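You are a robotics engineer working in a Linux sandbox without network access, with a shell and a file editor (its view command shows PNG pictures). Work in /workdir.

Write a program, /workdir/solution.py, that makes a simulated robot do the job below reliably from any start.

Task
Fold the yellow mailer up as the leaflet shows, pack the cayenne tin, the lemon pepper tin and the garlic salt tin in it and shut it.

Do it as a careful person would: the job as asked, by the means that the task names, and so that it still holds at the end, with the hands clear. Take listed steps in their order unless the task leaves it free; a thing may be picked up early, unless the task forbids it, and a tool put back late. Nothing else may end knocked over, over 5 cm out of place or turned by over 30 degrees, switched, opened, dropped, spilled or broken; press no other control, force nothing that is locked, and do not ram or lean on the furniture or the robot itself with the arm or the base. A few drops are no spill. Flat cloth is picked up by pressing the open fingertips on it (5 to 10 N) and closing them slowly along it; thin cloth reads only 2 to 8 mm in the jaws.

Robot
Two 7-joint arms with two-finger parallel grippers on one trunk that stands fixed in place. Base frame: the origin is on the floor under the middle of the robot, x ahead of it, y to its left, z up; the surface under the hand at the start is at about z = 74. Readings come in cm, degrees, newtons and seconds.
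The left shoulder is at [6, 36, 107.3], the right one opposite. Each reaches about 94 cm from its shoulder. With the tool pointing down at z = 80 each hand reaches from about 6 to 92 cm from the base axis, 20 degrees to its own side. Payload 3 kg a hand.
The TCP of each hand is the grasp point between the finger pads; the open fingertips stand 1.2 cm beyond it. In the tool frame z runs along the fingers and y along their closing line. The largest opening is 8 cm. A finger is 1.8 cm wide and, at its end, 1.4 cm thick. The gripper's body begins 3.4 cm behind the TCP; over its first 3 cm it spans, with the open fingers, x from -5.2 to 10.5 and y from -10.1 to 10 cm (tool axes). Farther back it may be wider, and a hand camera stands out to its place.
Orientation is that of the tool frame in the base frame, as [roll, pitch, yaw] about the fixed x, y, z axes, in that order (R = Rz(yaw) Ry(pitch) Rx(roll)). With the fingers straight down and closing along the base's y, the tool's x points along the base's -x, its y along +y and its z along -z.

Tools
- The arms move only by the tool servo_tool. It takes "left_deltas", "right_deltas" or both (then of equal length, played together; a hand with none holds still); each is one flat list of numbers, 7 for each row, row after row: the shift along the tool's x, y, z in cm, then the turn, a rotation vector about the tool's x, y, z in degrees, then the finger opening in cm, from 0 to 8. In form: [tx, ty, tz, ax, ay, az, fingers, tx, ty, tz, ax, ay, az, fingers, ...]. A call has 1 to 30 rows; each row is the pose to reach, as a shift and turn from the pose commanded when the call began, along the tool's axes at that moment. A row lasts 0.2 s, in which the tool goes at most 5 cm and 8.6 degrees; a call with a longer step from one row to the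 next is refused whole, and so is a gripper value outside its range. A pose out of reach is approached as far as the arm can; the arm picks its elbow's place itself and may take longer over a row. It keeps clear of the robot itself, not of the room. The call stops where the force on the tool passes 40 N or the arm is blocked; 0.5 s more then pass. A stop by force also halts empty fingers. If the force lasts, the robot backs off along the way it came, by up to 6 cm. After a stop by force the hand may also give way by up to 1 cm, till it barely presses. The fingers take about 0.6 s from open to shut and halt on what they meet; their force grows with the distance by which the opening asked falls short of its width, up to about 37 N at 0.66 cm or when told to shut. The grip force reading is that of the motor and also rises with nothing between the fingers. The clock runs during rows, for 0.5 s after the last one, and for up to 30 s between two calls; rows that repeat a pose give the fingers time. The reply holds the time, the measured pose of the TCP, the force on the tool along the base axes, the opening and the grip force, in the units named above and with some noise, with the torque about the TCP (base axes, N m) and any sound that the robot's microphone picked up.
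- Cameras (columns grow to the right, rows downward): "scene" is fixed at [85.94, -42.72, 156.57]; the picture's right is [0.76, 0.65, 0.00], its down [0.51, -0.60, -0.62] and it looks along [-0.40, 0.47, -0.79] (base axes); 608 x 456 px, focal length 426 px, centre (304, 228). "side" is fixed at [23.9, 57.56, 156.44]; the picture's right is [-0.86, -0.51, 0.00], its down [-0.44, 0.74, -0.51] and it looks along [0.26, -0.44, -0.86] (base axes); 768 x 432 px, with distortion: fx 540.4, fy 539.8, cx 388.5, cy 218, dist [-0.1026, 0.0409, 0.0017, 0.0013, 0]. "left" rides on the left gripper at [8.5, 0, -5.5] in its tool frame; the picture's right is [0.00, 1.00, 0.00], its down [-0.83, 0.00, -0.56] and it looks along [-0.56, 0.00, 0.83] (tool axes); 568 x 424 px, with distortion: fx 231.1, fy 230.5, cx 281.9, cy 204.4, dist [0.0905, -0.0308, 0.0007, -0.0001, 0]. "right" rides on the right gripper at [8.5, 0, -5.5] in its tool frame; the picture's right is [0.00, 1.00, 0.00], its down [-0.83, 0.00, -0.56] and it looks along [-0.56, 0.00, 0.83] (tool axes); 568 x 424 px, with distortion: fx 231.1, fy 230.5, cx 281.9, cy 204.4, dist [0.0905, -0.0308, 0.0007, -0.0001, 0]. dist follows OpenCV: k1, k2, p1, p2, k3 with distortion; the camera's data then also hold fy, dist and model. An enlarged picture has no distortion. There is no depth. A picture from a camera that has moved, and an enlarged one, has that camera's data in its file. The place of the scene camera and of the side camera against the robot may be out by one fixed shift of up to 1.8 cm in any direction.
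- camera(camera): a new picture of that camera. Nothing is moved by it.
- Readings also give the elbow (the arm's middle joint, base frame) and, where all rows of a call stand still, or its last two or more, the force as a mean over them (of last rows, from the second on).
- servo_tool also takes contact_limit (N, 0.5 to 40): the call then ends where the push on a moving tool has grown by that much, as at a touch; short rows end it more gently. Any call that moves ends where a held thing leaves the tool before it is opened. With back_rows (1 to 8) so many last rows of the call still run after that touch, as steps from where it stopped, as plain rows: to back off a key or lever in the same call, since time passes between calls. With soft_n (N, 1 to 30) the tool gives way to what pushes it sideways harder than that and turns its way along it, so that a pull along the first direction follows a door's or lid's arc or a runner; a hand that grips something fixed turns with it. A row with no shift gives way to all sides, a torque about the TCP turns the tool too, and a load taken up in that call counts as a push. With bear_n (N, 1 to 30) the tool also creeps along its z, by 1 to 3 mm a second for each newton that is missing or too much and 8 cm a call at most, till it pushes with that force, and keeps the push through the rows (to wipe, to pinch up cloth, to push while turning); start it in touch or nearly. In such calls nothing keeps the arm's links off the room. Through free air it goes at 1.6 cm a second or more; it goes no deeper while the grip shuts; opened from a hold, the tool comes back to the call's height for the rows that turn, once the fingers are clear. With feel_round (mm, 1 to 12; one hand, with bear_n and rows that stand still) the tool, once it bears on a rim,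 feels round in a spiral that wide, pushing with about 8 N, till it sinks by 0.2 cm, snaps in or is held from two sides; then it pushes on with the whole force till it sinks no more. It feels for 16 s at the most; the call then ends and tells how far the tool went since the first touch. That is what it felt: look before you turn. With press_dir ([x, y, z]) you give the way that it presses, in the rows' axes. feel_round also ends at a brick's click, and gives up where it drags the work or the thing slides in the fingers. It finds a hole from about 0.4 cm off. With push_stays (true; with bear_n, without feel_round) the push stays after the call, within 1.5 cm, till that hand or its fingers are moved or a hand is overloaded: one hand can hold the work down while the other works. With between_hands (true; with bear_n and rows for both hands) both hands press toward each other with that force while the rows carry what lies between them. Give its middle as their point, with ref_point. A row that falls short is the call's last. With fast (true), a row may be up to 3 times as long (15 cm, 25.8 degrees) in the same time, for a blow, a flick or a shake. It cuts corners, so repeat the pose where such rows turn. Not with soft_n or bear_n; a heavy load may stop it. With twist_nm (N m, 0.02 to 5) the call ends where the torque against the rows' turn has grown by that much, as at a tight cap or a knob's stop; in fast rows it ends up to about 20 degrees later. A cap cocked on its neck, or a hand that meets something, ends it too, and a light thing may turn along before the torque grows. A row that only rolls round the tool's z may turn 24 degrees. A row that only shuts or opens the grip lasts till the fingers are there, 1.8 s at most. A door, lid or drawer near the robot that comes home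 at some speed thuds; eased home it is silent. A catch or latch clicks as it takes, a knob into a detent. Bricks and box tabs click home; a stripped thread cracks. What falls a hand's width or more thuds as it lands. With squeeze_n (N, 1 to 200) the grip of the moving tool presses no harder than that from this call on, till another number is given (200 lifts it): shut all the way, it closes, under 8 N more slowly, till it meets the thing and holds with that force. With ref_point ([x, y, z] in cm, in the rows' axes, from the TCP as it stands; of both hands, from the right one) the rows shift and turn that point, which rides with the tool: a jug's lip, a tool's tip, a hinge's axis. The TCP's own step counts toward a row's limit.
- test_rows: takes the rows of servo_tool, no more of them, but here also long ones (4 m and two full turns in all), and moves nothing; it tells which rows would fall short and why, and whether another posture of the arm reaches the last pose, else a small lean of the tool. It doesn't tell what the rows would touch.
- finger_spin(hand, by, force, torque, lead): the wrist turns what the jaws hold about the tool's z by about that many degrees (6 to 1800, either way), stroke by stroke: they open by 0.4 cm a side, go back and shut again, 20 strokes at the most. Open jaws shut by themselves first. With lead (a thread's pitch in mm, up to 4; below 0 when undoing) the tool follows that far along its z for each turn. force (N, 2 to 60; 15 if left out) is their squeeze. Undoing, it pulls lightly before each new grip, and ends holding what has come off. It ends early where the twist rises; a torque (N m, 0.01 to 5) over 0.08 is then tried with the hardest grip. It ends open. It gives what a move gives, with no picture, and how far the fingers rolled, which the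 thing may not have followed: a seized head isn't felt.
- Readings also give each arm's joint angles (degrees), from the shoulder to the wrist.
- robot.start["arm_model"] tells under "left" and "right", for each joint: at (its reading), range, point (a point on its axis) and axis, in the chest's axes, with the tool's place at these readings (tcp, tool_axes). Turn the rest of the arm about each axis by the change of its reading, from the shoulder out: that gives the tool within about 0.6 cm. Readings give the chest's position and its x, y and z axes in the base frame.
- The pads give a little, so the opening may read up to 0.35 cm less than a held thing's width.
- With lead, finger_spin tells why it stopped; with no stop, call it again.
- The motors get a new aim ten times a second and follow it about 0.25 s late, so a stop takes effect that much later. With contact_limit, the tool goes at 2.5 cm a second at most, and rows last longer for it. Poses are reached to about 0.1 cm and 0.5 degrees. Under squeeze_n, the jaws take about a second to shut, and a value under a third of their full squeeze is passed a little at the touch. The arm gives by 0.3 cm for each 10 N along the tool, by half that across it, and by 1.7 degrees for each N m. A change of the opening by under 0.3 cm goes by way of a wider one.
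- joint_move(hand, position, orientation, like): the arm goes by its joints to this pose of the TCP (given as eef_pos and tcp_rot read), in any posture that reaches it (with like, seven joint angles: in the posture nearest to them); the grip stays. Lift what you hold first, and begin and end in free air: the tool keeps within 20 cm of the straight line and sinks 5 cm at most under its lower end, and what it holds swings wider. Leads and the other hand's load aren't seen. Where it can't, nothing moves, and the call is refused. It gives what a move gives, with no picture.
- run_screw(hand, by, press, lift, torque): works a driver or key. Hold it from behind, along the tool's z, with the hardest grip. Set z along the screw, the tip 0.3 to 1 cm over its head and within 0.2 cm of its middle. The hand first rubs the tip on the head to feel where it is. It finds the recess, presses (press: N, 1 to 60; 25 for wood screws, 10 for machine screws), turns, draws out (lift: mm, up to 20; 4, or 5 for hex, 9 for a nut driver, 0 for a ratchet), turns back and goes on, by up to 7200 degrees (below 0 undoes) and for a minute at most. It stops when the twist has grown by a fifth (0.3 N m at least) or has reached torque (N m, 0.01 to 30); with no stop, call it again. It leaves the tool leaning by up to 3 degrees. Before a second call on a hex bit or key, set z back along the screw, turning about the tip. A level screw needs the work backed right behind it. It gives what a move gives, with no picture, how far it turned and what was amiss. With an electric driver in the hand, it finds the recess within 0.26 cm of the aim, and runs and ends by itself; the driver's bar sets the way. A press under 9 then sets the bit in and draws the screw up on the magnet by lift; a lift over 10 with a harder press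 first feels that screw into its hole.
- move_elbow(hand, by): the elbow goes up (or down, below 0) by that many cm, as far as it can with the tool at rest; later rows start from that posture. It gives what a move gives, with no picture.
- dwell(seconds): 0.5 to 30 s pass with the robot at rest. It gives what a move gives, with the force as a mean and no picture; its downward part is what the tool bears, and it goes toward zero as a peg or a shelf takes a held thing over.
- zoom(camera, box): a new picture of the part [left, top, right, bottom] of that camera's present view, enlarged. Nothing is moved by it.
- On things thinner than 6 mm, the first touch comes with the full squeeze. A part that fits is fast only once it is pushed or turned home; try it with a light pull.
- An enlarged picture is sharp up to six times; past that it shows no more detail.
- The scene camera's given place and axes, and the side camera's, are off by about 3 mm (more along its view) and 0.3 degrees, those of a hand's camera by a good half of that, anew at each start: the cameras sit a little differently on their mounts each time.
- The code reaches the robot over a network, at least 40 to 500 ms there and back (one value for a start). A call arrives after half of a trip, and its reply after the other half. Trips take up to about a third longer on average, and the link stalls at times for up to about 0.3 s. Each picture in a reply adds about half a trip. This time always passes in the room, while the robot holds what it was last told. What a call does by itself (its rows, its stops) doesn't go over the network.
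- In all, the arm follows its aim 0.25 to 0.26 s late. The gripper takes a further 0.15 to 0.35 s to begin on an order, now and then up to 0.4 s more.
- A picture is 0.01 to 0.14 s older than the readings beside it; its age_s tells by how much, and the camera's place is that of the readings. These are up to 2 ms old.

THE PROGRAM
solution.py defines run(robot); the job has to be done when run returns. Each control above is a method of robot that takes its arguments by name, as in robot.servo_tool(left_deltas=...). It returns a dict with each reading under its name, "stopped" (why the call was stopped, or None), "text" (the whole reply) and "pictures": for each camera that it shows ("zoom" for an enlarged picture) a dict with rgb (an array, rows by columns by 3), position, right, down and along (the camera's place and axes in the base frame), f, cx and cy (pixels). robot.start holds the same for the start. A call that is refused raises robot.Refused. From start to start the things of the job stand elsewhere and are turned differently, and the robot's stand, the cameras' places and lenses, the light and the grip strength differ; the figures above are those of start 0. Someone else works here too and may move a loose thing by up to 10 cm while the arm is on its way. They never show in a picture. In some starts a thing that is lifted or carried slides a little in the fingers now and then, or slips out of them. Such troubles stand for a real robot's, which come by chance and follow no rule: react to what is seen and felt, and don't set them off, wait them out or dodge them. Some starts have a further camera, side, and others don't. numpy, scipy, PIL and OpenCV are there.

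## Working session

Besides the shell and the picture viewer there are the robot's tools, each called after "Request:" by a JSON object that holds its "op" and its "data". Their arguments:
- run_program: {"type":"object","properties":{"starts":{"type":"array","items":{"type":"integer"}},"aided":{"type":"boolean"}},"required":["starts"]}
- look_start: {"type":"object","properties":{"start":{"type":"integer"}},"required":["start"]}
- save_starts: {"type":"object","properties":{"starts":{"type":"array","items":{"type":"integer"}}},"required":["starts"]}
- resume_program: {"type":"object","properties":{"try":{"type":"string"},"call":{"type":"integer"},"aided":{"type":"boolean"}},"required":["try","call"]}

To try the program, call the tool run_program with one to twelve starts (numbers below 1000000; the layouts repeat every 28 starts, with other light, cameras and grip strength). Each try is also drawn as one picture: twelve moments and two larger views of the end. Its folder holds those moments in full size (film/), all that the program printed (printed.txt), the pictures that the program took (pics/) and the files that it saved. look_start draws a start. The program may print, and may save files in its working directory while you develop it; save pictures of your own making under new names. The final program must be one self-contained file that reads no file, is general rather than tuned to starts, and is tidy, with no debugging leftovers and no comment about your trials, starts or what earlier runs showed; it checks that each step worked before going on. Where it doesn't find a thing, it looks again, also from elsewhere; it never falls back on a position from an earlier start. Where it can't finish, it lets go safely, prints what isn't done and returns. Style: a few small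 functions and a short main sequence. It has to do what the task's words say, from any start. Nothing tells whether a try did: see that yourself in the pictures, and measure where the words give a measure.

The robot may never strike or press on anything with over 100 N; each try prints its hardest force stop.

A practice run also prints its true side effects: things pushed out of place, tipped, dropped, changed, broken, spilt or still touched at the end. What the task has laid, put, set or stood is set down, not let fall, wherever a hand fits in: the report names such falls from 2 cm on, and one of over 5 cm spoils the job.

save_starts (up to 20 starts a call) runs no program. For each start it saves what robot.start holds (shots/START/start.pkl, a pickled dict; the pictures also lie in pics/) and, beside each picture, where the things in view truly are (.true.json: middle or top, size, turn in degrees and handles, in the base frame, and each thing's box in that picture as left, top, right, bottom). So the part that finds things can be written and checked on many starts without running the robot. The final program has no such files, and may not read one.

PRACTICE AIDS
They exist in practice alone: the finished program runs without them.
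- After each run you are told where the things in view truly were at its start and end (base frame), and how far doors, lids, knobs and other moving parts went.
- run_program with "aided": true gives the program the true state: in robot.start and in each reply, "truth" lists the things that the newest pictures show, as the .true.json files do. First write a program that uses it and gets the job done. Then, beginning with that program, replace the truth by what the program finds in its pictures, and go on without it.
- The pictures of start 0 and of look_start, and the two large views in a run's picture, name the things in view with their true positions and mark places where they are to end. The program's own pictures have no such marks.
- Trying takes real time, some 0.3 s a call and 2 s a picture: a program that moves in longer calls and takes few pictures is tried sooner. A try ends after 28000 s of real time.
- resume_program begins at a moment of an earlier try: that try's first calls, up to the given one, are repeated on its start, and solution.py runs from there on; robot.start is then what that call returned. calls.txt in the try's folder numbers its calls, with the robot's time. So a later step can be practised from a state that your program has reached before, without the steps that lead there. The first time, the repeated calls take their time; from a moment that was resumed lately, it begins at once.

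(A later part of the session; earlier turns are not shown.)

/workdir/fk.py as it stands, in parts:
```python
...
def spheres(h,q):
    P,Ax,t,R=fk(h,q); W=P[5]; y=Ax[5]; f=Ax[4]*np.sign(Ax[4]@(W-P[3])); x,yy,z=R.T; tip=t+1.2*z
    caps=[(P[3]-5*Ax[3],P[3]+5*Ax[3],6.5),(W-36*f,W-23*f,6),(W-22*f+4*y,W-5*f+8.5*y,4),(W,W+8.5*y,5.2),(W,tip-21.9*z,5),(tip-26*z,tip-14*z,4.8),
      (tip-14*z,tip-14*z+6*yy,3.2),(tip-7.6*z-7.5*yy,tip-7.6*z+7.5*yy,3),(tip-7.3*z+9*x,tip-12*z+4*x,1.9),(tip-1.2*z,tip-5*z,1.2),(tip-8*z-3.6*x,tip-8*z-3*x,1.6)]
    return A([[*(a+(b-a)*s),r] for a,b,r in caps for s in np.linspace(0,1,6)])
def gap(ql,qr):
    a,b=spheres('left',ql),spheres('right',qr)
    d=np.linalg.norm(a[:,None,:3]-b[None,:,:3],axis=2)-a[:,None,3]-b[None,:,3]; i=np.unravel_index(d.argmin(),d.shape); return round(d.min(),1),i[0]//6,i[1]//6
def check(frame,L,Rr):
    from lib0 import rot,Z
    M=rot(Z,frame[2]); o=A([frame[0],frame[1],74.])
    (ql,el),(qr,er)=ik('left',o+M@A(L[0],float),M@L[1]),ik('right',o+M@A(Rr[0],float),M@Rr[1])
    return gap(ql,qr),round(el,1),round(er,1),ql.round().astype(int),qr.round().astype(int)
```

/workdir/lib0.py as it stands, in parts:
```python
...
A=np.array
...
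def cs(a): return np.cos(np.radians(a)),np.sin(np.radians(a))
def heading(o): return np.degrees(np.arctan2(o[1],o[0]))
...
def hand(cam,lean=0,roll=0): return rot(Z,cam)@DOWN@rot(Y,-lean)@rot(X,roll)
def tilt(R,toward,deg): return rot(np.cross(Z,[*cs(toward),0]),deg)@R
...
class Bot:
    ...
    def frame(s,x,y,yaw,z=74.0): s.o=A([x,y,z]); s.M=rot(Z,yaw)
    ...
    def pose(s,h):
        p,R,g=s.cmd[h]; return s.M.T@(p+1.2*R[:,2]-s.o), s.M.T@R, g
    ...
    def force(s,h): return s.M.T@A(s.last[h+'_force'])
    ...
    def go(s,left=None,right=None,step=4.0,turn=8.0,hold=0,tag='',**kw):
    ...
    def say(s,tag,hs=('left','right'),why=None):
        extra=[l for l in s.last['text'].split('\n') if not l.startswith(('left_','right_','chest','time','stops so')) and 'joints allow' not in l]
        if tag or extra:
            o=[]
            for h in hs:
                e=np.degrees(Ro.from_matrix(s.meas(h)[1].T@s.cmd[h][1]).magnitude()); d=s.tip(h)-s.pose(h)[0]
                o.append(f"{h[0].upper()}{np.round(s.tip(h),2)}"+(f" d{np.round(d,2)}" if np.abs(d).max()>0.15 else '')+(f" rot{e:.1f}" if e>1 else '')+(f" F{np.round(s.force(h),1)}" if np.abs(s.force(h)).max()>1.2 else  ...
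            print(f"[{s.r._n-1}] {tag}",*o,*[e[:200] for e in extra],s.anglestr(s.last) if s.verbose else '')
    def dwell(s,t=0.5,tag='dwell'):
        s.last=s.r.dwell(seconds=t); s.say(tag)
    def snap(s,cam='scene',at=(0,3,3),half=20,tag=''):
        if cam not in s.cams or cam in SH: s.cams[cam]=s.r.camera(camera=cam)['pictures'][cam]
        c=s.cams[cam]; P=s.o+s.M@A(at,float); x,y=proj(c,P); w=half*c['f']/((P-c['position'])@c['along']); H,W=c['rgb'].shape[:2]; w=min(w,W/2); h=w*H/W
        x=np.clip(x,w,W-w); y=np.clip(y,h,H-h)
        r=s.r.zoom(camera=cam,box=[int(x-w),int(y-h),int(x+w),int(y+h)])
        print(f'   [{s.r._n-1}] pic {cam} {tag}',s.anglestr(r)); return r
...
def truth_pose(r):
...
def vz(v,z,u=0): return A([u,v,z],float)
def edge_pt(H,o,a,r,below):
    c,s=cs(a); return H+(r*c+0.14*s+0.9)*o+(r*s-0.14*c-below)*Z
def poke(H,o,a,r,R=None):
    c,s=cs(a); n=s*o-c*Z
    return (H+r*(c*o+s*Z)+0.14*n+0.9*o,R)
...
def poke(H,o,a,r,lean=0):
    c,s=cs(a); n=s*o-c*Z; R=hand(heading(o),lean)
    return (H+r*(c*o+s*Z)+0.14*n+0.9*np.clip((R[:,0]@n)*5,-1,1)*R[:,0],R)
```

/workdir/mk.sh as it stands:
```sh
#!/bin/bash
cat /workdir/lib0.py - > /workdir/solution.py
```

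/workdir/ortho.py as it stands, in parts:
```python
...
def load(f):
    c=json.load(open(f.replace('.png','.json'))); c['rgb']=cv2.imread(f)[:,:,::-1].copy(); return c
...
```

Request:
{"op": "run_program", "data": {"starts": [24], "aided": true}}

```text
start 24: the program ran to its end; ended at 17 s after 6 calls; force stops 0; side effects: fry mailer right inner is still touched; picture: runs/031_start24/film.png
truly, at the start (base frame, cm): yellow mailer middle [49.1, 26.3, 74.1], turned -85.0 degrees; cayenne tin middle [56.4, -25.0, 75.6], turned 17.0 degrees; yellow mailer inside top [49.5, 26.3, 74.3], turned -85.0 degrees; lemon pepper tin middle [54.4, -16.8, 75.6], turned 12.0 degrees; garlic salt tin middle [52.3, -8.5, 75.6], turned 18.0 degrees; yellow mailer left back ear middle [56.0, 38.7, 74.1], turned to 0.0 degrees (shut 90.0, open 0.0); yellow mailer left lid wing middle [64.2, 38.5, 74.1], turned to 0.0 degrees (shut 90.0, open 0.0); yellow mailer back wall middle [57.2, 27.0, 74.1], turned to -0.0 degrees (shut 90.0, open 0.0); yellow mailer left outer wall middle [48.0, 39.0, 74.1], turned to -0.0 degrees (shut 90.0, open 0.0); yellow mailer left wall top middle [47.7, 42.3, 74.1], turned to -0.0 degrees (shut 90.0, open 0.0); yellow mailer lid middle [65.1, 27.7, 74.1], turned to -0.0 degrees (shut 90.0, open 0.0); yellow mailer left inner wall middle [47.4, 45.5, 74.1], turned to -0.0 degrees (shut 90.0, open 0.0); yellow mailer left front ear middle [40.2, 37.3, 74.1], turned to -0.0 degrees (shut 90.0, open 0.0); small teal board middle [54.4, -16.8, 74.4], turned 14.0 degrees; yellow mailer tuck flap middle [72.7, 28.4, 74.1], turned to -0.0 degrees (shut 90.0, open 0.0); yellow mailer front wall middle [41.1, 25.6, 74.1],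 turned to 0.0 degrees (shut 90.0, open 0.0)
truly, at the end (base frame, cm): yellow mailer middle [49.0, 26.3, 74.2], turned -85.0 degrees; cayenne tin middle [56.4, -25.0, 75.6], turned 17.0 degrees; yellow mailer inside top [49.4, 26.3, 74.3], turned -85.0 degrees; lemon pepper tin middle [54.4, -16.8, 75.6], turned 12.0 degrees; garlic salt tin middle [52.3, -8.5, 75.6], turned 18.0 degrees; yellow mailer right inner wall middle [50.8, 7.1, 74.1], turned to 0.3 degrees (shut 90.0, open 0.0); yellow mailer right wall top middle [50.5, 10.3, 74.1], turned to -0.3 degrees (shut 90.0, open 0.0); yellow mailer right outer wall middle [50.2, 13.5, 74.1], turned to -0.0 degrees (shut 90.0, open 0.0); yellow mailer right back ear middle [58.0, 15.4, 74.2], turned to -0.0 degrees (shut 90.0, open 0.0); yellow mailer right front ear middle [42.2, 13.8, 74.2], turned to -0.0 degrees (shut 90.0, open 0.0); yellow mailer lid middle [65.0, 27.8, 74.2], turned to 0.5 degrees (shut 90.0, open 0.0); yellow mailer right lid wing middle [66.0, 17.0, 74.2], turned to -0.0 degrees (shut 90.0, open 0.0); yellow mailer tuck flap middle [72.5, 28.5, 74.3], turned to -0.0 degrees (shut 90.0, open 0.0); yellow mailer back wall middle [57.1, 27.1, 74.2], turned to 0.0 degrees (shut 90.0, open 0.0); yellow mailer front wall middle [41.0, 25.5, 74.2], turned to 0.0 degrees (shut 90.0, open 0.0); yellow mailer left lid wing middle [64.0, 38.6, 74.2], turned to 0.0 degrees (shut 90.0, open 0.0)
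truly, parts that move: yellow mailer left back ear turns from 90 (shut) to 0 (open) degrees: 0 at the start, 0 to 0 on the way, 0 at the end; yellow mailer left lid wing turns from 90 (shut) to 0 (open) degrees: 0 at the start, 0 to 0 on the way, 0 at the end; yellow mailer back wall turns from 90 (shut) to 0 (open) degrees: -0 at the start, -0 to -0 on the way, 0 at the end; yellow mailer left outer wall turns from 90 (shut) to 0 (open) degrees: -0 at the start, -0 to -0 on the way, -0 at the end; yellow mailer left wall top turns from 90 (shut) to 0 (open) degrees: -0 at the start, -0 to -0 on the way, -0 at the end; yellow mailer lid turns from 90 (shut) to 0 (open) degrees: -0 at the start, -0 to 0.5 on the way, 0.5 at the end; yellow mailer left inner wall turns from 90 (shut) to 0 (open) degrees: -0 at the start, -0 to -0 on the way, -0 at the end; yellow mailer left front ear turns from 90 (shut) to 0 (open) degrees: -0 at the start, -0 to -0 on the way, -0 at the end
[1] above L[ 0.   27.68 12.03] R[17.99 -0.04 11.99] M=49.1,26.3,-85.0
[3] press L[ 0.02 27.6   0.1 ] R[17.95  0.05  0.55] d[-0.05  0.05  0.65] F[ 1.6 -2.1 13.3] M=49.1,26.3,-85.1
[4] bear L[ 0.07 27.15  0.14] 
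[5] arc L[-0.01 17.49 16.35] M=49.0,26.3,-84.6
   [6] pic scene
```

```bash
cd /workdir; ./mk.sh <<'E'
def job(b,robot):
    b.frame(*truth_pose(robot.start))
    RL=hand(-90); RR=hand(0,15); H=vz(5.15,0.14); o=Y; L=21.15
    b.go(left=((0,27.8,12),RL,4),right=((18,0,12),RR,6),tag='above')
    b.go(left=((0,27.8,1),),right=((18,0,1.2),))
    G=lambda w,**k: b.go(left=w,**k)
    b.go(left=((0,27.4,0.05),),right=((18,0,-0.1),),step=0.3,tag='press')
    p=b.pose('left')[0]
    for i in range(8):
        p=p-0.07*Y; G((p,),hold=1,tag='pre')
        if b.force('left')[1]>3.5: break
    a0=0
    for a in (1.5,4,9,14,20,30,40,50,60):
        n=int(np.ceil((a-a0)/2))
        G([(p+edge_pt(H,o,x,L,0.1)-edge_pt(H,o,0,L,0.1),) for x in np.linspace(a0,a,n+1)[1:]],tag='arc %d'%a); a0=a
    b.snap('scene',at=(0,10,8),half=28)
    if b.shown.get('bw','0')=='0': return
    G(poke(H,o,60,L-1.5)[:1],step=0.5,tag='slide')
    for a in (80,100,120,135,150): G([poke(H,o,x,L-1.5)[:1] for x in (a-10,a-5,a)],step=2,hold=2,tag='poke %d'%a)
    b.snap('scene',at=(0,0,8),half=28)
    b.dwell(6)
    G([poke(H,o,a,L-1.5)[:1] for a in range(140,59,-10)]+[(vz(20,25),)],step=2,tag='back')
    b.dwell(3)
    b.snap('scene',at=(0,5,8),half=28)
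E
```

```text
(no output)
```

Request:
{"op": "run_program", "data": {"starts": [24], "aided": true}}

```text
start 24: the program ran to its end; ended at 31 s after 20 calls; force stops 0; side effects: fry mailer right inner is still touched; picture: runs/032_start24/film.png
truly, at the start (base frame, cm): yellow mailer middle [49.1, 26.3, 74.1], turned -85.0 degrees; cayenne tin middle [56.4, -25.0, 75.6], turned 17.0 degrees; yellow mailer inside top [49.5, 26.3, 74.3], turned -85.0 degrees; lemon pepper tin middle [54.4, -16.8, 75.6], turned 12.0 degrees; garlic salt tin middle [52.3, -8.5, 75.6], turned 18.0 degrees; yellow mailer left back ear middle [56.0, 38.7, 74.1], turned to 0.0 degrees (shut 90.0, open 0.0); yellow mailer left lid wing middle [64.2, 38.5, 74.1], turned to 0.0 degrees (shut 90.0, open 0.0); yellow mailer back wall middle [57.2, 27.0, 74.1], turned to -0.0 degrees (shut 90.0, open 0.0); yellow mailer left outer wall middle [48.0, 39.0, 74.1], turned to -0.0 degrees (shut 90.0, open 0.0); yellow mailer left wall top middle [47.7, 42.3, 74.1], turned to -0.0 degrees (shut 90.0, open 0.0); yellow mailer lid middle [65.1, 27.7, 74.1], turned to -0.0 degrees (shut 90.0, open 0.0); yellow mailer left inner wall middle [47.4, 45.5, 74.1], turned to -0.0 degrees (shut 90.0, open 0.0); yellow mailer left front ear middle [40.2, 37.3, 74.1], turned to -0.0 degrees (shut 90.0, open 0.0); small teal board middle [54.4, -16.8, 74.4], turned 14.0 degrees; yellow mailer tuck flap middle [72.7, 28.4, 74.1], turned to -0.0 degrees (shut 90.0, open 0.0); yellow mailer front wall middle [41.1, 25.6, 74.1], turned to 0.0 degrees (shut 90.0, open 0.0)
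truly, at the end (base frame, cm): yellow mailer middle [49.0, 26.3, 74.2], turned -84.0 degrees; cayenne tin middle [56.4, -25.0, 75.6], turned 17.0 degrees; yellow mailer inside top [49.4, 26.4, 74.3], turned -84.0 degrees; lemon pepper tin middle [54.4, -16.8, 75.6], turned 12.0 degrees; garlic salt tin middle [52.3, -8.5, 75.6], turned 18.0 degrees; yellow mailer right inner wall middle [50.9, 7.1, 74.1], turned to 0.4 degrees (shut 90.0, open 0.0); yellow mailer right wall top middle [50.6, 10.3, 74.1], turned to -0.3 degrees (shut 90.0, open 0.0); yellow mailer right outer wall middle [50.2, 13.6, 74.2], turned to -0.0 degrees (shut 90.0, open 0.0); yellow mailer right back ear middle [58.1, 15.4, 74.2], turned to -0.0 degrees (shut 90.0, open 0.0); yellow mailer right front ear middle [42.2, 13.8, 74.2], turned to -0.0 degrees (shut 90.0, open 0.0); yellow mailer right lid wing middle [66.0, 17.1, 74.2], turned to -0.0 degrees (shut 90.0, open 0.0); yellow mailer lid middle [65.0, 27.9, 74.2], turned to 0.7 degrees (shut 90.0, open 0.0); yellow mailer back wall middle [57.1, 27.1, 74.2], turned to -0.0 degrees (shut 90.0, open 0.0); yellow mailer front wall middle [41.0, 25.5, 74.2], turned to 0.0 degrees (shut 90.0, open 0.0); yellow mailer tuck flap middle [72.5, 28.6, 74.3], turned to 0.9 degrees (shut 90.0, open 0.0); yellow mailer left lid wing middle [63.9, 38.7, 74.2], turned to -0.0 degrees (shut 90.0, open 0.0)
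truly, parts that move: yellow mailer left back ear turns from 90 (shut) to 0 (open) degrees: 0 at the start, 0 to 0 on the way, 0 at the end; yellow mailer left lid wing turns from 90 (shut) to 0 (open) degrees: 0 at the start, 0 to 0 on the way, -0 at the end; yellow mailer back wall turns from 90 (shut) to 0 (open) degrees: -0 at the start, -0 to 7.9 on the way, -0 at the end; yellow mailer left outer wall turns from 90 (shut) to 0 (open) degrees: -0 at the start, -0 to -0 on the way, -0 at the end; yellow mailer left wall top turns from 90 (shut) to 0 (open) degrees: -0 at the start, -0 to -0 on the way, -0 at the end; yellow mailer lid turns from 90 (shut) to 0 (open) degrees: -0 at the start, -0 to 7.2 on the way, 0.7 at the end; yellow mailer left inner wall turns from 90 (shut) to 0 (open) degrees: -0 at the start, -0 to -0 on the way, -0 at the end; yellow mailer left front ear turns from 90 (shut) to 0 (open) degrees: -0 at the start, -0 to -0 on the way, -0 at the end
[1] above L[ 0.04 27.75 12.01] R[17.98 -0.02 12.03] M=49.1,26.3,-85.0
[3] press L[ 0.02 27.44  0.07] R[17.92  0.02  0.52] d[-0.08  0.02  0.62] F[ 3.  -4.7 13.9] 
[4] pre L[ 0.05 27.37  0.1 ] 
[5] pre L[ 0.04 27.36  0.09] 
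[6] pre L[-0.02 27.22  0.14] 
[7] pre L[-0.01 27.17  0.11] 
[8] pre L[-0.04 27.16  0.12] F[0.3 2.8 0. ] M=49.1,26.3,-84.8
[9] pre L[-0.04 27.16  0.12] d[-0.04  0.18  0.07] F[-1.   2.3  1. ] 
[10] pre L[-0.11 27.11  0.11] d[-0.11  0.2   0.06] F[-1.6  4.1  0.9] 
[11] arc 1 L[-0.14 27.06  0.59] d[-0.14  0.16 -0.01] F[-2.1  3.4  0.1] M=49.0,26.3,-84.4 bw=1 l=1
[12] arc 4 L[-0.06 27.02  1.6 ] d[-0.06  0.16  0.07] F[-1.4  3.1  0.4] bw=2 l=2
[13] arc 9 L[-0.07 26.77  3.31] F[-1.1  3.1 -0.5] M=49.0,26.3,-84.5 bw=5 l=5 tf=1
[14] arc 14 L[-0.01 26.39  5.21] F[-0.7  1.5  1. ] bw=8 l=7 tf=2
[15] arc 20 L[ 0.1  25.69  7.38] bw=0 l=1 tf=1
[16] arc 30 L[-0.02 24.16 10.74] 
[17] arc 40 L[-0.03 22.04 13.66] 
[18] arc 50 L[-0.02 19.46 16.32] 
[19] arc 60 L[-0.03 16.45 18.45] 
   [20] pic scene
```

```bash
cd /workdir; python3 - <<'E'
s=open('fk.py').read()
s=s.replace("W=P[5]; y=Ax[5]; f=","W=P[5]; y=Ax[5]*(-1 if h=='left' else 1); f=")
open('fk.py','w').write(s)
E
python3 - <<'E'
from fk import *
from lib0 import *
D=[(a,b) for a,b,_ in pickle.load(open('gapdata.pkl','rb'))]
C=[((46.2,15,26),((0,1.5,.6),hand(90,20)),((0,-12,0),hand(-90))),((43.6,19.5,-26),((0,1.5,.6),hand(90,20)),((0,-12,0),hand(-90))),((43.6,19.5,-26),((3,13,.3),hand(90)),((3,-4.5,4.3),hand(-90)))]
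for c in C: r=check(*c); D.append((r[3],r[4]))
o=[]
for a,b in D:
    sa,sb=spheres('left',a)[:42],spheres('right',b)[:42]; g=np.linalg.norm(sa[:,None,:3]-sb[None,:,:3],axis=2)-sa[:,None,3]-sb[None,:,3]; i=np.unravel_index(g.argmin(),g.shape)
    o.append('%.1f(%d,%d)'%(g.min(),i[0]//6,i[1]//6))
print(*o)
E
```

```text
-1.1(3,4) -3.6(3,3) -0.4(3,4) -4.6(3,3) -1.1(3,4) -4.8(3,3) -0.8(3,3) -0.8(3,5) -3.1(6,6) -1.1(3,6) -0.8(3,4) -0.2(3,5) -0.6(3,4) -0.5(3,5) -1.3(3,3) -0.6(3,4) -0.5(3,5) -2.0(3,3) -0.3(3,4) -0.7(3,5) -0.5(3,4) -0.5(3,5) -1.1(3,4) -5.2(3,3) -0.8(3,3) -0.5(3,4) -6.5(3,3) -1.0(3,4) -5.5(3,3) -1.4(3,2) -0.8(3,5) -1.9(3,3) -1.3(3,6) -0.9(3,4) -0.1(3,5) -0.4(3,5) -3.7(3,3) -0.4(3,5) -1.8(3,6) -4.4(3,3) -2.0(3,6) -0.7(5,6) -1.4(3,2) 0.9(3,6) -0.3(3,5) -0.5(3,5) -0.3(4,5) -1.9(3,6) -0.8(3,6) -2.0(6,6) -0.1(3,6) -4.8(3,3) -4.0(6,3) -0.2(2,3) -0.8(3,5) -1.4(6,5) -3.7(6,3) -0.4(3,5) -1.2(5,6) -0.3(3,4) 1.2(3,5) 8.8(3,5) 2.0(3,5) 3.6(3,3) -0.2(3,5) -0.0(3,6)
```

```bash
cd /workdir; python3 - <<'E'
s=open('fk.py').read()
s=s.replace("a,b=spheres('left',ql),spheres('right',qr)\n","a,b=spheres('left',ql)[:42],spheres('right',qr)[:42]\n")
s=s.replace("return round(d.min(),1),i[0]//6,i[1]//6","return float(round(d.min(),1)),int(i[0]//6),int(i[1]//6)")
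s=s.replace("return gap(ql,qr),round(el,1),round(er,1),","return gap(ql,qr),float(round(el,1)),float(round(er,1)),")
open('fk.py','w').write(s)
E
python3 - <<'E'
from fk import *
from lib0 import *
H=vz(5.15,0.14)
for a,l,r in ((0,0,21),(20,45,21),(60,50,19),(90,40,16),(120,30,14),(150,20,14)):
    p=poke(H,Y,a,r,l)
    print(a,check((46.4,14.6,26),p,((-17,0,.5),hand(180,15))),check((46.4,14.6,26),p,((-17,0,.5),tilt(hand(180,15),-90,20)))[0],check((46.4,14.6,26),p,((0,-3,.5),hand(-90,20)))[0])
E
./mk.sh <<'E'
def job(b,robot):
    b.frame(*truth_pose(robot.start))
    RL=hand(90); RR=hand(-90,20); H=vz(5.15,0.14); o=Y; L=21.15
    b.go(left=((0,27.8,12),RL,4),right=((0,-2,12),RR,6),tag='above')
    b.go(left=((0,27.8,1),),right=((0,-2,1.2),))
    G=lambda w,**k: b.go(left=w,**k)
    b.go(left=((0,27.4,0.0),),right=((0,-2,-0.1),),step=0.3,tag='press')
    p=b.pose('left')[0]
    for i in range(8):
        p=p-0.07*Y; G((p,),hold=1)
        if b.force('left')[1]>3: break
    b.say('pre'); a0=0
    for a in (6,12,16,20,25):
        n=int(np.ceil((a-a0)/2))
        G([(p+edge_pt(H,o,x,L-0.006*x,0.1)-edge_pt(H,o,0,L,0.1),) for x in np.linspace(a0,a,n+1)[1:]],tag='arc %d'%a); a0=a
    G((b.pose('left')[0]+2*Y,),tag='release'); b.dwell(2)
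    G((vz(29,1),hand(90,15)),tag='down')
E
```

```text
0 ((11.7, 3, 6), 0.0, 0.0, array([ -3,  17,  -2, 171,  -4,  -8, -65]), array([ 73,  31, -17, 138, -44,  -1,  77])) (15.5, 3, 6) (16.4, 3, 3)
20 ((28.0, 5, 6), 0.0, 0.0, array([   4,    3,  -26,  167,   85,   47, -166]), array([ 73,  31, -17, 138, -44,  -1,  77])) (32.2, 5, 6) (30.4, 3, 3)
60 ((22.7, 5, 6), 0.0, 0.0, array([  22,  -18,  -25,  170,   85,   38, -144]), array([ 73,  31, -17, 138, -44,  -1,  77])) (25.8, 5, 6) (22.5, 5, 3)
90 ((15.4, 3, 5), 0.0, 0.0, array([  24,   -8,   -4,  159,   95,   26, -132]), array([ 73,  31, -17, 138, -44,  -1,  77])) (19.2, 5, 6) (12.5, 5, 3)
120 ((8.7, 3, 5), 0.0, 0.0, array([  10,    7,   22,  147,   88,   13, -118]), array([ 73,  31, -17, 138, -44,  -1,  77])) (13.6, 3, 4) (4.3, 3, 3)
150 ((2.3, 3, 5), 0.0, 0.0, array([  0,  22,  32, 144,  24,   0, -60]), array([ 73,  31, -17, 138, -44,  -1,  77])) (4.5, 3, 5) (-4.0, 3, 3)
```

Request:
{"op": "run_program", "data": {"starts": [25], "aided": true}}

```text
start 25: the program ran to its end; ended at 7 s after 4 calls; force stops 0; side effects: none; picture: runs/033_start25/film.png
truly, at the start (base frame, cm): yellow mailer middle [46.4, 14.6, 74.1], turned 26.0 degrees; cayenne tin middle [61.2, -24.5, 75.6], turned 12.0 degrees; yellow mailer inside top [46.2, 15.0, 74.3], turned 26.0 degrees; lemon pepper tin middle [59.9, -16.1, 75.6], turned 7.0 degrees; garlic salt tin middle [58.6, -7.7, 75.6], turned 13.0 degrees; yellow mailer right back ear middle [53.5, 26.9, 74.1], turned to 0.0 degrees (shut 90.0, open 0.0); yellow mailer leaflet middle [79.1, 22.8, 87.3], turned -93.0 degrees; yellow mailer right inner wall middle [63.7, 23.1, 74.1], turned to -0.0 degrees (shut 90.0, open 0.0); yellow mailer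 right wall top middle [60.8, 21.7, 74.1], turned to -0.0 degrees (shut 90.0, open 0.0); yellow mailer right outer wall middle [57.9, 20.2, 74.1], turned to -0.0 degrees (shut 90.0, open 0.0); small teal board middle [59.9, -16.1, 74.4], turned 9.0 degrees; yellow mailer right lid wing middle [49.1, 33.8, 74.1], turned to 0.0 degrees (shut 90.0, open 0.0); yellow mailer right front ear middle [60.4, 12.6, 74.1], turned to -0.0 degrees (shut 90.0, open 0.0); yellow mailer back wall middle [42.8, 21.9, 74.1], turned to -0.0 degrees (shut 90.0, open 0.0); yellow mailer lid middle [39.4, 29.1, 74.1], turned to -0.0 degrees (shut 90.0, open 0.0); yellow mailer tuck flap middle [36.0, 35.9, 74.1], turned to -0.0 degrees (shut 90.0, open 0.0)
truly, at the end (base frame, cm): yellow mailer middle [46.4, 14.6, 74.1], turned 26.0 degrees; cayenne tin middle [61.2, -24.5, 75.6], turned 12.0 degrees; yellow mailer inside top [46.2, 15.0, 74.3], turned 26.0 degrees; lemon pepper tin middle [59.9, -16.1, 75.6], turned 7.0 degrees; garlic salt tin middle [58.6, -7.7, 75.6], turned 13.0 degrees; yellow mailer front wall middle [49.9, 7.4, 74.1], turned to 0.0 degrees (shut 90.0, open 0.0); yellow mailer tuck flap middle [36.0, 35.9, 74.1], turned to -0.0 degrees (shut 90.0, open 0.0); yellow mailer back wall middle [42.8, 21.9, 74.1], turned to -0.0 degrees (shut 90.0, open 0.0); yellow mailer lid middle [39.4, 29.1, 74.1], turned to -0.0 degrees (shut 90.0, open 0.0); yellow mailer left front ear middle [39.3, 2.3, 74.1], turned to -0.0 degrees (shut 90.0, open 0.0); yellow mailer left outer wall middle [34.9, 9.0, 74.1], turned to -0.0 degrees (shut 90.0, open 0.0); yellow mailer right front ear middle [60.4, 12.6, 74.1], turned to -0.0 degrees (shut 90.0, open 0.0); yellow mailer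 right outer wall middle [57.9, 20.2, 74.1], turned to -0.0 degrees (shut 90.0, open 0.0); yellow mailer left back ear middle [32.3, 16.7, 74.1], turned to 0.0 degrees (shut 90.0, open 0.0); yellow mailer right back ear middle [53.5, 26.9, 74.1], turned to 0.0 degrees (shut 90.0, open 0.0); yellow mailer left wall top middle [31.9, 7.6, 74.1], turned to -0.0 degrees (shut 90.0, open 0.0)
truly, parts that move: yellow mailer right back ear turns from 90 (shut) to 0 (open) degrees: 0 at the start, 0 to 0 on the way, 0 at the end; yellow mailer right inner wall turns from 90 (shut) to 0 (open) degrees: -0 at the start, -0 to -0 on the way, -0 at the end; yellow mailer right wall top turns from 90 (shut) to 0 (open) degrees: -0 at the start, -0 to -0 on the way, -0 at the end; yellow mailer right outer wall turns from 90 (shut) to 0 (open) degrees: -0 at the start, -0 to -0 on the way, -0 at the end; yellow mailer right lid wing turns from 90 (shut) to 0 (open) degrees: 0 at the start, 0 to 0 on the way, 0 at the end; yellow mailer right front ear turns from 90 (shut) to 0 (open) degrees: -0 at the start, -0 to -0 on the way, -0 at the end; yellow mailer back wall turns from 90 (shut) to 0 (open) degrees: -0 at the start, -0 to -0 on the way, -0 at the end; yellow mailer lid turns from 90 (shut) to 0 (open) degrees: -0 at the start, -0 to -0 on the way, -0 at the end
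[1] above L[-0.   27.79 12.05] R[-0.1  -2.06 11.95] M=46.4,14.6,25.9
[2]  L[ 0.07 27.8   6.28] q[ 58  -6 -77 174 -37  10 -47] R[-0.04 -2.04  4.75] q[ 20  41  28 112   3  25 -78] left hand out of reach, approached as far as the arm can: row 2 (row 2: the arm would meet the robot's body; short by 1.5 cm and 0.0 degrees) M=46.4,14.6,25.8
HALT
   [3] pic side  
   [4] pic scene
```

Request:
{"op": "run_program", "data": {"starts": [14], "aided": true}}

```text
start 14: the program ran to its end; ended at 21 s after 15 calls; force stops 0; side effects: fry mailer is still touched; picture: runs/034_start14/film.png
truly, at the start (base frame, cm): yellow mailer middle [52.2, 21.9, 74.1], turned -23.0 degrees; cayenne tin middle [47.2, -18.7, 75.6], turned -105.0 degrees; yellow mailer inside top [52.4, 22.3, 74.3], turned -23.0 degrees; lemon pepper tin middle [55.3, -21.3, 75.6], turned -110.0 degrees; garlic salt tin middle [63.4, -24.0, 75.6], turned -104.0 degrees; yellow mailer back wall middle [55.3, 29.4, 74.1], turned to -0.0 degrees (shut 90.0, open 0.0); yellow mailer right back ear middle [66.1, 24.7, 74.1], turned to 0.0 degrees (shut 90.0, open 0.0); yellow mailer right lid wing middle [68.4, 32.6, 74.1], turned to 0.0 degrees (shut 90.0, open 0.0); yellow mailer lid middle [58.4, 36.7, 74.1], turned to -0.0 degrees (shut 90.0, open 0.0); yellow mailer right outer wall middle [64.0, 17.0, 74.1], turned to -0.0 degrees (shut 90.0, open 0.0); yellow mailer right wall top middle [67.0, 15.7, 74.1], turned to -0.0 degrees (shut 90.0, open 0.0); yellow mailer tuck flap middle [61.3, 43.7, 74.1], turned to -0.0 degrees (shut 90.0, open 0.0); yellow mailer right inner wall middle [70.0, 14.5, 74.1], turned to -0.0 degrees (shut 90.0, open 0.0); yellow mailer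 left back ear middle [44.4, 33.8, 74.1], turned to 0.0 degrees (shut 90.0, open 0.0); yellow mailer left lid wing middle [48.4, 40.9, 74.1], turned to 0.0 degrees (shut 90.0, open 0.0); yellow mailer front wall middle [49.1, 14.5, 74.1], turned to 0.0 degrees (shut 90.0, open 0.0)
truly, at the end (base frame, cm): yellow mailer middle [52.2, 22.0, 74.1], turned -23.0 degrees; cayenne tin middle [47.2, -18.7, 75.6], turned -105.0 degrees; yellow mailer inside top [52.4, 22.4, 74.3], turned -23.0 degrees; lemon pepper tin middle [55.3, -21.3, 75.6], turned -110.0 degrees; yellow mailer front wall middle [49.1, 14.5, 74.2], turned to 0.0 degrees (shut 90.0, open 0.0); yellow mailer tuck flap middle [61.4, 43.8, 74.2], turned to 1.1 degrees (shut 90.0, open 0.0); yellow mailer back wall middle [55.4, 29.5, 74.2], turned to 0.2 degrees (shut 90.0, open 0.0); yellow mailer right front ear middle [60.0, 10.1, 74.2], turned to 0.0 degrees (shut 90.0, open 0.0); yellow mailer right outer wall middle [64.1, 17.1, 74.1], turned to 0.0 degrees (shut 90.0, open 0.0); yellow mailer left front ear middle [38.3, 19.2, 74.2], turned to 0.0 degrees (shut 90.0, open 0.0); yellow mailer left outer wall middle [40.4, 26.9, 74.1], turned to 0.0 degrees (shut 90.0, open 0.0); yellow mailer lid middle [58.4, 36.8, 74.2], turned to -0.3 degrees (shut 90.0, open 0.0); yellow mailer right back ear middle [66.2, 24.8, 74.2], turned to 0.0 degrees (shut 90.0, open 0.0); yellow mailer left back ear middle [44.5, 33.9, 74.2], turned to 0.0 degrees (shut 90.0, open 0.0); yellow mailer right wall top middle [67.1, 15.8, 74.2], turned to -0.0 degrees (shut 90.0, open 0.0); yellow mailer left wall top middle [37.4, 28.2, 74.2], turned to -0.0 degrees (shut 90.0, open 0.0)
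truly, parts that move: yellow mailer back wall turns from 90 (shut) to 0 (open) degrees: -0 at the start, -0 to 6.4 on the way, 0.2 at the end; yellow mailer right back ear turns from 90 (shut) to 0 (open) degrees: 0 at the start, 0 to 0 on the way, 0 at the end; yellow mailer right lid wing turns from 90 (shut) to 0 (open) degrees: 0 at the start, 0 to 0 on the way, 0 at the end; yellow mailer lid turns from 90 (shut) to 0 (open) degrees: -0 at the start, -0.3 to 6.3 on the way, -0.3 at the end; yellow mailer right outer wall turns from 90 (shut) to 0 (open) degrees: -0 at the start, -0 to -0 on the way, 0 at the end; yellow mailer right wall top turns from 90 (shut) to 0 (open) degrees: -0 at the start, -0 to -0 on the way, -0 at the end; yellow mailer tuck flap turns from 90 (shut) to 0 (open) degrees: -0 at the start, -0 to 1.7 on the way, 1.1 at the end; yellow mailer right inner wall turns from 90 (shut) to 0 (open) degrees: -0 at the start, -0 to -0 on the way, -0 at the end
[1] above L[-0.03 27.78 12.08] R[-0.04 -1.96 12.05] M=52.2,21.9,-22.7
[3] press L[ 0.03 27.37  0.02] F[-0.7 -0.4  2. ] R[ 0.04 -1.97  0.6 ] d[0.04 0.03 0.7 ] F[-0.5 -2.9 12.3] M=52.2,22.0,-22.7
[7] pre L[-0.01 27.24  0.08] F[-0.7  4.5  0.5] R[ 0.04 -1.97  0.59] d[0.04 0.03 0.69] F[ 0.3 -4.9 12.1] 
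[8] arc 6 L[ 0.04 27.13  2.14] F[ 0.8  3.9 -0.1] bw=3 l=3
[9] arc 12 L[ 0.04 26.79  4.33] d[ 0.04  0.17 -0.06] F[ 1.1  2.7 -0.1] bw=6 l=6 tf=2
[10] arc 16 L[-0.04 26.29  5.69] bw=0 l=0 tf=1
[11] arc 20 L[-0.01 25.74  7.13] 
[12] arc 25 L[ 0.08 24.99  8.92] 
[13] release L[ 0.02 27.16  8.9 ] 
[14] dwell L[-0.01 27.15  8.94] R[ 0.04 -1.95  0.59] d[0.04 0.05 0.69] F[-0.2 -3.1 12. ] 
[15] down L[ 0.01 29.08  1.03]
```

```bash
cd /workdir; ./mk.sh <<'E'
def job(b,robot):
    b.frame(*truth_pose(robot.start))
    RL=hand(90); RR=hand(-90,20); H=vz(5.15,0.14); o=Y; L=21.15
    b.go(left=((0,27.8,12),RL,4),right=((0,-2,12),RR,6),tag='above')
    b.go(left=((0,27.8,1),),right=((0,-2,1.2),))
    G=lambda w,**k: b.go(left=w,**k)
    b.go(left=((0,27.4,0.0),),right=((0,-2,-0.1),),step=0.3,tag='press')
    p=b.pose('left')[0]
    for i in range(8):
        p=p-0.07*Y; G((p,),hold=1)
        if b.force('left')[1]>3: break
    b.say('pre'); a0=0
    G([(p+edge_pt(H,o,x,L-0.006*x,0.1)-edge_pt(H,o,0,L,0.1),) for x in (4,11,18,25,30)],tag='arc')
    G((b.pose('left')[0]+2*Y,),tag='release'); b.dwell(2)
    G((vz(29,1),hand(90,15)),tag='down')
E
```

```text
(no output)
```

Request:
{"op": "run_program", "data": {"starts": [14], "aided": true}}

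```text
start 14: the program ran to its end; ended at 8 s after 5 calls; force stops 1, the hardest at 40 N; side effects: fry mailer is still touched; picture: runs/035_start14/film.png
truly, at the start (base frame, cm): yellow mailer middle [52.2, 21.9, 74.1], turned -23.0 degrees; cayenne tin middle [47.2, -18.7, 75.6], turned -105.0 degrees; yellow mailer inside top [52.4, 22.3, 74.3], turned -23.0 degrees; lemon pepper tin middle [55.3, -21.3, 75.6], turned -110.0 degrees; garlic salt tin middle [63.4, -24.0, 75.6], turned -104.0 degrees; yellow mailer back wall middle [55.3, 29.4, 74.1], turned to -0.0 degrees (shut 90.0, open 0.0); yellow mailer right back ear middle [66.1, 24.7, 74.1], turned to 0.0 degrees (shut 90.0, open 0.0); yellow mailer right lid wing middle [68.4, 32.6, 74.1], turned to 0.0 degrees (shut 90.0, open 0.0); yellow mailer lid middle [58.4, 36.7, 74.1], turned to -0.0 degrees (shut 90.0, open 0.0); yellow mailer right outer wall middle [64.0, 17.0, 74.1], turned to -0.0 degrees (shut 90.0, open 0.0); yellow mailer right wall top middle [67.0, 15.7, 74.1], turned to -0.0 degrees (shut 90.0, open 0.0); yellow mailer tuck flap middle [61.3, 43.7, 74.1], turned to -0.0 degrees (shut 90.0, open 0.0); yellow mailer right inner wall middle [70.0, 14.5, 74.1], turned to -0.0 degrees (shut 90.0, open 0.0); yellow mailer left back ear middle [44.4, 33.8, 74.1], turned to 0.0 degrees (shut 90.0, open 0.0); yellow mailer left lid wing middle [48.4, 40.9, 74.1], turned to 0.0 degrees (shut 90.0, open 0.0); yellow mailer front wall middle [49.1, 14.5, 74.1], turned to 0.0 degrees (shut 90.0, open 0.0)
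truly, at the end (base frame, cm): yellow mailer middle [52.2, 22.0, 74.1], turned -23.0 degrees; cayenne tin middle [47.2, -18.7, 75.6], turned -105.0 degrees; yellow mailer inside top [52.4, 22.3, 74.3], turned -23.0 degrees; lemon pepper tin middle [55.3, -21.3, 75.6], turned -110.0 degrees; yellow mailer tuck flap middle [61.3, 43.8, 74.2], turned to -0.0 degrees (shut 90.0, open 0.0); yellow mailer front wall middle [49.1, 14.5, 74.2], turned to 0.0 degrees (shut 90.0, open 0.0); yellow mailer back wall middle [55.3, 29.5, 74.1], turned to 0.0 degrees (shut 90.0, open 0.0); yellow mailer lid middle [58.4, 36.8, 74.2], turned to 0.0 degrees (shut 90.0, open 0.0); yellow mailer right front ear middle [60.0, 10.1, 74.2], turned to 0.0 degrees (shut 90.0, open 0.0); yellow mailer left front ear middle [38.3, 19.1, 74.2], turned to 0.0 degrees (shut 90.0, open 0.0); yellow mailer right outer wall middle [64.0, 17.1, 74.2], turned to 0.0 degrees (shut 90.0, open 0.0); yellow mailer left outer wall middle [40.4, 26.9, 74.2], turned to 0.0 degrees (shut 90.0, open 0.0); yellow mailer right lid wing middle [68.4, 32.6, 74.2], turned to 0.0 degrees (shut 90.0, open 0.0); yellow mailer right back ear middle [66.1, 24.8, 74.2], turned to 0.0 degrees (shut 90.0, open 0.0); yellow mailer left back ear middle [44.4, 33.8, 74.2], turned to 0.0 degrees (shut 90.0, open 0.0); yellow mailer left lid wing middle [48.4, 41.0, 74.2], turned to 0.0 degrees (shut 90.0, open 0.0)
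truly, parts that move: yellow mailer back wall turns from 90 (shut) to 0 (open) degrees: -0 at the start, -0 to -0 on the way, 0 at the end; yellow mailer right back ear turns from 90 (shut) to 0 (open) degrees: 0 at the start, 0 to 0 on the way, 0 at the end; yellow mailer right lid wing turns from 90 (shut) to 0 (open) degrees: 0 at the start, 0 to 0 on the way, 0 at the end; yellow mailer lid turns from 90 (shut) to 0 (open) degrees: -0 at the start, -0 to -0 on the way, 0 at the end; yellow mailer right outer wall turns from 90 (shut) to 0 (open) degrees: -0 at the start, -0 to -0 on the way, 0 at the end; yellow mailer right wall top turns from 90 (shut) to 0 (open) degrees: -0 at the start, -0 to -0 on the way, -0 at the end; yellow mailer tuck flap turns from 90 (shut) to 0 (open) degrees: -0 at the start, -0 to -0 on the way, -0 at the end; yellow mailer right inner wall turns from 90 (shut) to 0 (open) degrees: -0 at the start, -0 to -0 on the way, -0 at the end
[1] above L[-0.03 27.78 12.08] R[-0.04 -1.96 12.05] M=52.2,21.9,-22.7
[3] press L[ 0.04 27.45  0.02] q[ -16   37    4  118   -7   25 -119] R[ 0.   -1.99  0.62] q[ 37  52  14  98 -13  13 -12] stopped in row 5 (right hand): the force on the tool passed its limit at 40 N (the readings are from after the stop); the commanded pose is now the measured one M=52.2,22.0,-22.5
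HALT
   [4] pic side  
   [5] pic scene
```

```bash
cd /workdir; cat >> lib0.py <<'E'
def press(b,h,n=10,d=(0,0,-1),rows=6):
    b.go(**{h:(None,)},hold=rows,bear_n=n,push_stays=True,press_dir=[float(x) for x in b.pose(h)[1].T@A(d,float)],tag='bear')
E
./mk.sh <<'E'
def job(b,robot):
    b.frame(*truth_pose(robot.start))
    RL=hand(90); RR=hand(-90,20); H=vz(5.15,0.14); o=Y; L=21.15
    b.go(left=((0,27.8,12),RL,4),right=((0,-2,12),RR,6),tag='above')
    b.go(left=((0,27.8,0.8),),right=((0,-2,0.9),))
    G=lambda w,**k: b.go(left=w,**k)
    press(b,'right')
    G(((0,27.4,0.0),),step=0.2,tag='land')
    p=b.pose('left')[0]
    for i in range(8):
        p=p-0.07*Y; G((p,),hold=1)
        if b.force('left')[1]>3: break
    b.say('pre'); a0=0
    G([(p+edge_pt(H,o,x,L-0.006*x,0.1)-edge_pt(H,o,0,L,0.1),) for x in (4,11,18,25,30)],tag='arc')
    G((b.pose('left')[0]+2*Y,),tag='release'); b.dwell(2)
    G((vz(29,1),hand(90,15)),tag='down')
E
```

```text
(no output)
```

Request:
{"op": "run_program", "data": {"starts": [14], "aided": true}}

```text
start 14: the program ran to its end; ended at 20 s after 13 calls; force stops 0; side effects: fry mailer is still touched; picture: runs/036_start14/film.png
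truly, at the start (base frame, cm): yellow mailer middle [52.2, 21.9, 74.1], turned -23.0 degrees; cayenne tin middle [47.2, -18.7, 75.6], turned -105.0 degrees; yellow mailer inside top [52.4, 22.3, 74.3], turned -23.0 degrees; lemon pepper tin middle [55.3, -21.3, 75.6], turned -110.0 degrees; garlic salt tin middle [63.4, -24.0, 75.6], turned -104.0 degrees; yellow mailer back wall middle [55.3, 29.4, 74.1], turned to -0.0 degrees (shut 90.0, open 0.0); yellow mailer right back ear middle [66.1, 24.7, 74.1], turned to 0.0 degrees (shut 90.0, open 0.0); yellow mailer right lid wing middle [68.4, 32.6, 74.1], turned to 0.0 degrees (shut 90.0, open 0.0); yellow mailer lid middle [58.4, 36.7, 74.1], turned to -0.0 degrees (shut 90.0, open 0.0); yellow mailer right outer wall middle [64.0, 17.0, 74.1], turned to -0.0 degrees (shut 90.0, open 0.0); yellow mailer right wall top middle [67.0, 15.7, 74.1], turned to -0.0 degrees (shut 90.0, open 0.0); yellow mailer tuck flap middle [61.3, 43.7, 74.1], turned to -0.0 degrees (shut 90.0, open 0.0); yellow mailer right inner wall middle [70.0, 14.5, 74.1], turned to -0.0 degrees (shut 90.0, open 0.0); yellow mailer left back ear middle [44.4, 33.8, 74.1], turned to 0.0 degrees (shut 90.0, open 0.0); yellow mailer left lid wing middle [48.4, 40.9, 74.1], turned to 0.0 degrees (shut 90.0, open 0.0); yellow mailer front wall middle [49.1, 14.5, 74.1], turned to 0.0 degrees (shut 90.0, open 0.0)
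truly, at the end (base frame, cm): yellow mailer middle [52.2, 22.0, 74.1], turned -23.0 degrees; cayenne tin middle [47.2, -18.7, 75.6], turned -105.0 degrees; yellow mailer inside top [52.4, 22.3, 74.3], turned -23.0 degrees; lemon pepper tin middle [55.3, -21.3, 75.6], turned -110.0 degrees; yellow mailer front wall middle [49.1, 14.5, 74.2], turned to 0.2 degrees (shut 90.0, open 0.0); yellow mailer tuck flap middle [61.3, 43.8, 74.2], turned to 1.0 degrees (shut 90.0, open 0.0); yellow mailer back wall middle [55.4, 29.4, 74.2], turned to 0.5 degrees (shut 90.0, open 0.0); yellow mailer right front ear middle [60.0, 10.1, 74.2], turned to 0.0 degrees (shut 90.0, open 0.0); yellow mailer right outer wall middle [64.1, 17.0, 74.2], turned to 0.0 degrees (shut 90.0, open 0.0); yellow mailer left front ear middle [38.3, 19.1, 74.2], turned to 0.0 degrees (shut 90.0, open 0.0); yellow mailer left outer wall middle [40.4, 26.9, 74.2], turned to 0.0 degrees (shut 90.0, open 0.0); yellow mailer lid middle [58.4, 36.8, 74.2], turned to -0.8 degrees (shut 90.0, open 0.0); yellow mailer right back ear middle [66.1, 24.8, 74.2], turned to 0.0 degrees (shut 90.0, open 0.0); yellow mailer left back ear middle [44.5, 33.8, 74.2], turned to 0.0 degrees (shut 90.0, open 0.0); yellow mailer right wall top middle [67.1, 15.8, 74.2], turned to -0.0 degrees (shut 90.0, open 0.0); yellow mailer left wall top middle [37.4, 28.2, 74.2], turned to -0.0 degrees (shut 90.0, open 0.0)
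truly, parts that move: yellow mailer back wall turns from 90 (shut) to 0 (open) degrees: -0 at the start, -0 to 0.5 on the way, 0.5 at the end; yellow mailer right back ear turns from 90 (shut) to 0 (open) degrees: 0 at the start, 0 to 0 on the way, 0 at the end; yellow mailer right lid wing turns from 90 (shut) to 0 (open) degrees: 0 at the start, 0 to 0 on the way, 0 at the end; yellow mailer lid turns from 90 (shut) to 0 (open) degrees: -0 at the start, -0.8 to 0.1 on the way, -0.8 at the end; yellow mailer right outer wall turns from 90 (shut) to 0 (open) degrees: -0 at the start, -0 to -0 on the way, 0 at the end; yellow mailer right wall top turns from 90 (shut) to 0 (open) degrees: -0 at the start, -0 to -0 on the way, -0 at the end; yellow mailer tuck flap turns from 90 (shut) to 0 (open) degrees: -0 at the start, -0 to 1 on the way, 1 at the end; yellow mailer right inner wall turns from 90 (shut) to 0 (open) degrees: -0 at the start, -0 to -0 on the way, -0 at the end
[1] above L[-0.03 27.78 12.08] R[-0.04 -1.96 12.05] M=52.2,21.9,-22.7
[3] bear R[ 0.06 -1.96  0.62] F[-0.6 -2.7  9.7] M=52.3,22.0,-22.7
[4] land L[-0.06 27.35  0.03] F[-1.4 -0.1  1.6] 
[9] pre L[-0.01 27.25  0.04] d[-0.01  0.2   0.04] F[-2.4  4.  -0.2] R[ 0.06 -1.96  0.62] F[-0.3 -3.1 10.6] 
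[10] arc L[ 0.1  24.2  10.35] M=52.2,22.0,-22.5 l=-1 tf=1
[11] release L[ 0.03 26.18 10.35] 
[12] dwell L[ 0.03 26.22 10.38] R[ 0.06 -1.98  0.62] F[ 0.2 -2.7 11.2] 
[13] down L[ 0.08 28.93  1.05]
```

```bash
cd /workdir; ./mk.sh <<'E'
def rest(H,o,a,r,lean,d):
    c,s=cs(a); R=hand(heading(o),lean); C=H+r*(c*o+s*Z)+0.14*(s*o-c*Z)
    return (C+0.9*R[:,0]+d*R[:,2],R)
def job(b,robot):
    b.frame(*truth_pose(robot.start))
    RL=hand(90); RR=hand(-90,20); H=vz(5.15,0.14); o=Y; L=21.15
    b.go(left=((0,27.8,12),RL,4),right=((0,-2,12),RR,6),tag='above')
    b.go(left=((0,27.8,0.8),),right=((0,-2,0.9),))
    G=lambda w,**k: b.go(left=w,**k)
    press(b,'right',14)
    G(((0,27.4,0.03),),step=0.2,tag='land')
    p=b.pose('left')[0]
    for i in range(9):
        p=p-0.07*Y; G((p,),hold=1)
        if b.force('left')[1]>5: break
    b.say('pre'); a0=0
    for a in (10,14,18,22,26):
        n=int(np.ceil((a-a0)/4))
        G([(p+edge_pt(H,o,x,L-0.015*x,0.1)-edge_pt(H,o,0,L,0.1),) for x in np.linspace(a0,a,n+1)[1:]],tag='arc %d'%a); a0=a
    G((b.pose('left')[0]+2*Y,),tag='release'); b.dwell(2)
    G((vz(29,1),hand(90,15)),tag='down')
E
```

```text
(no output)
```

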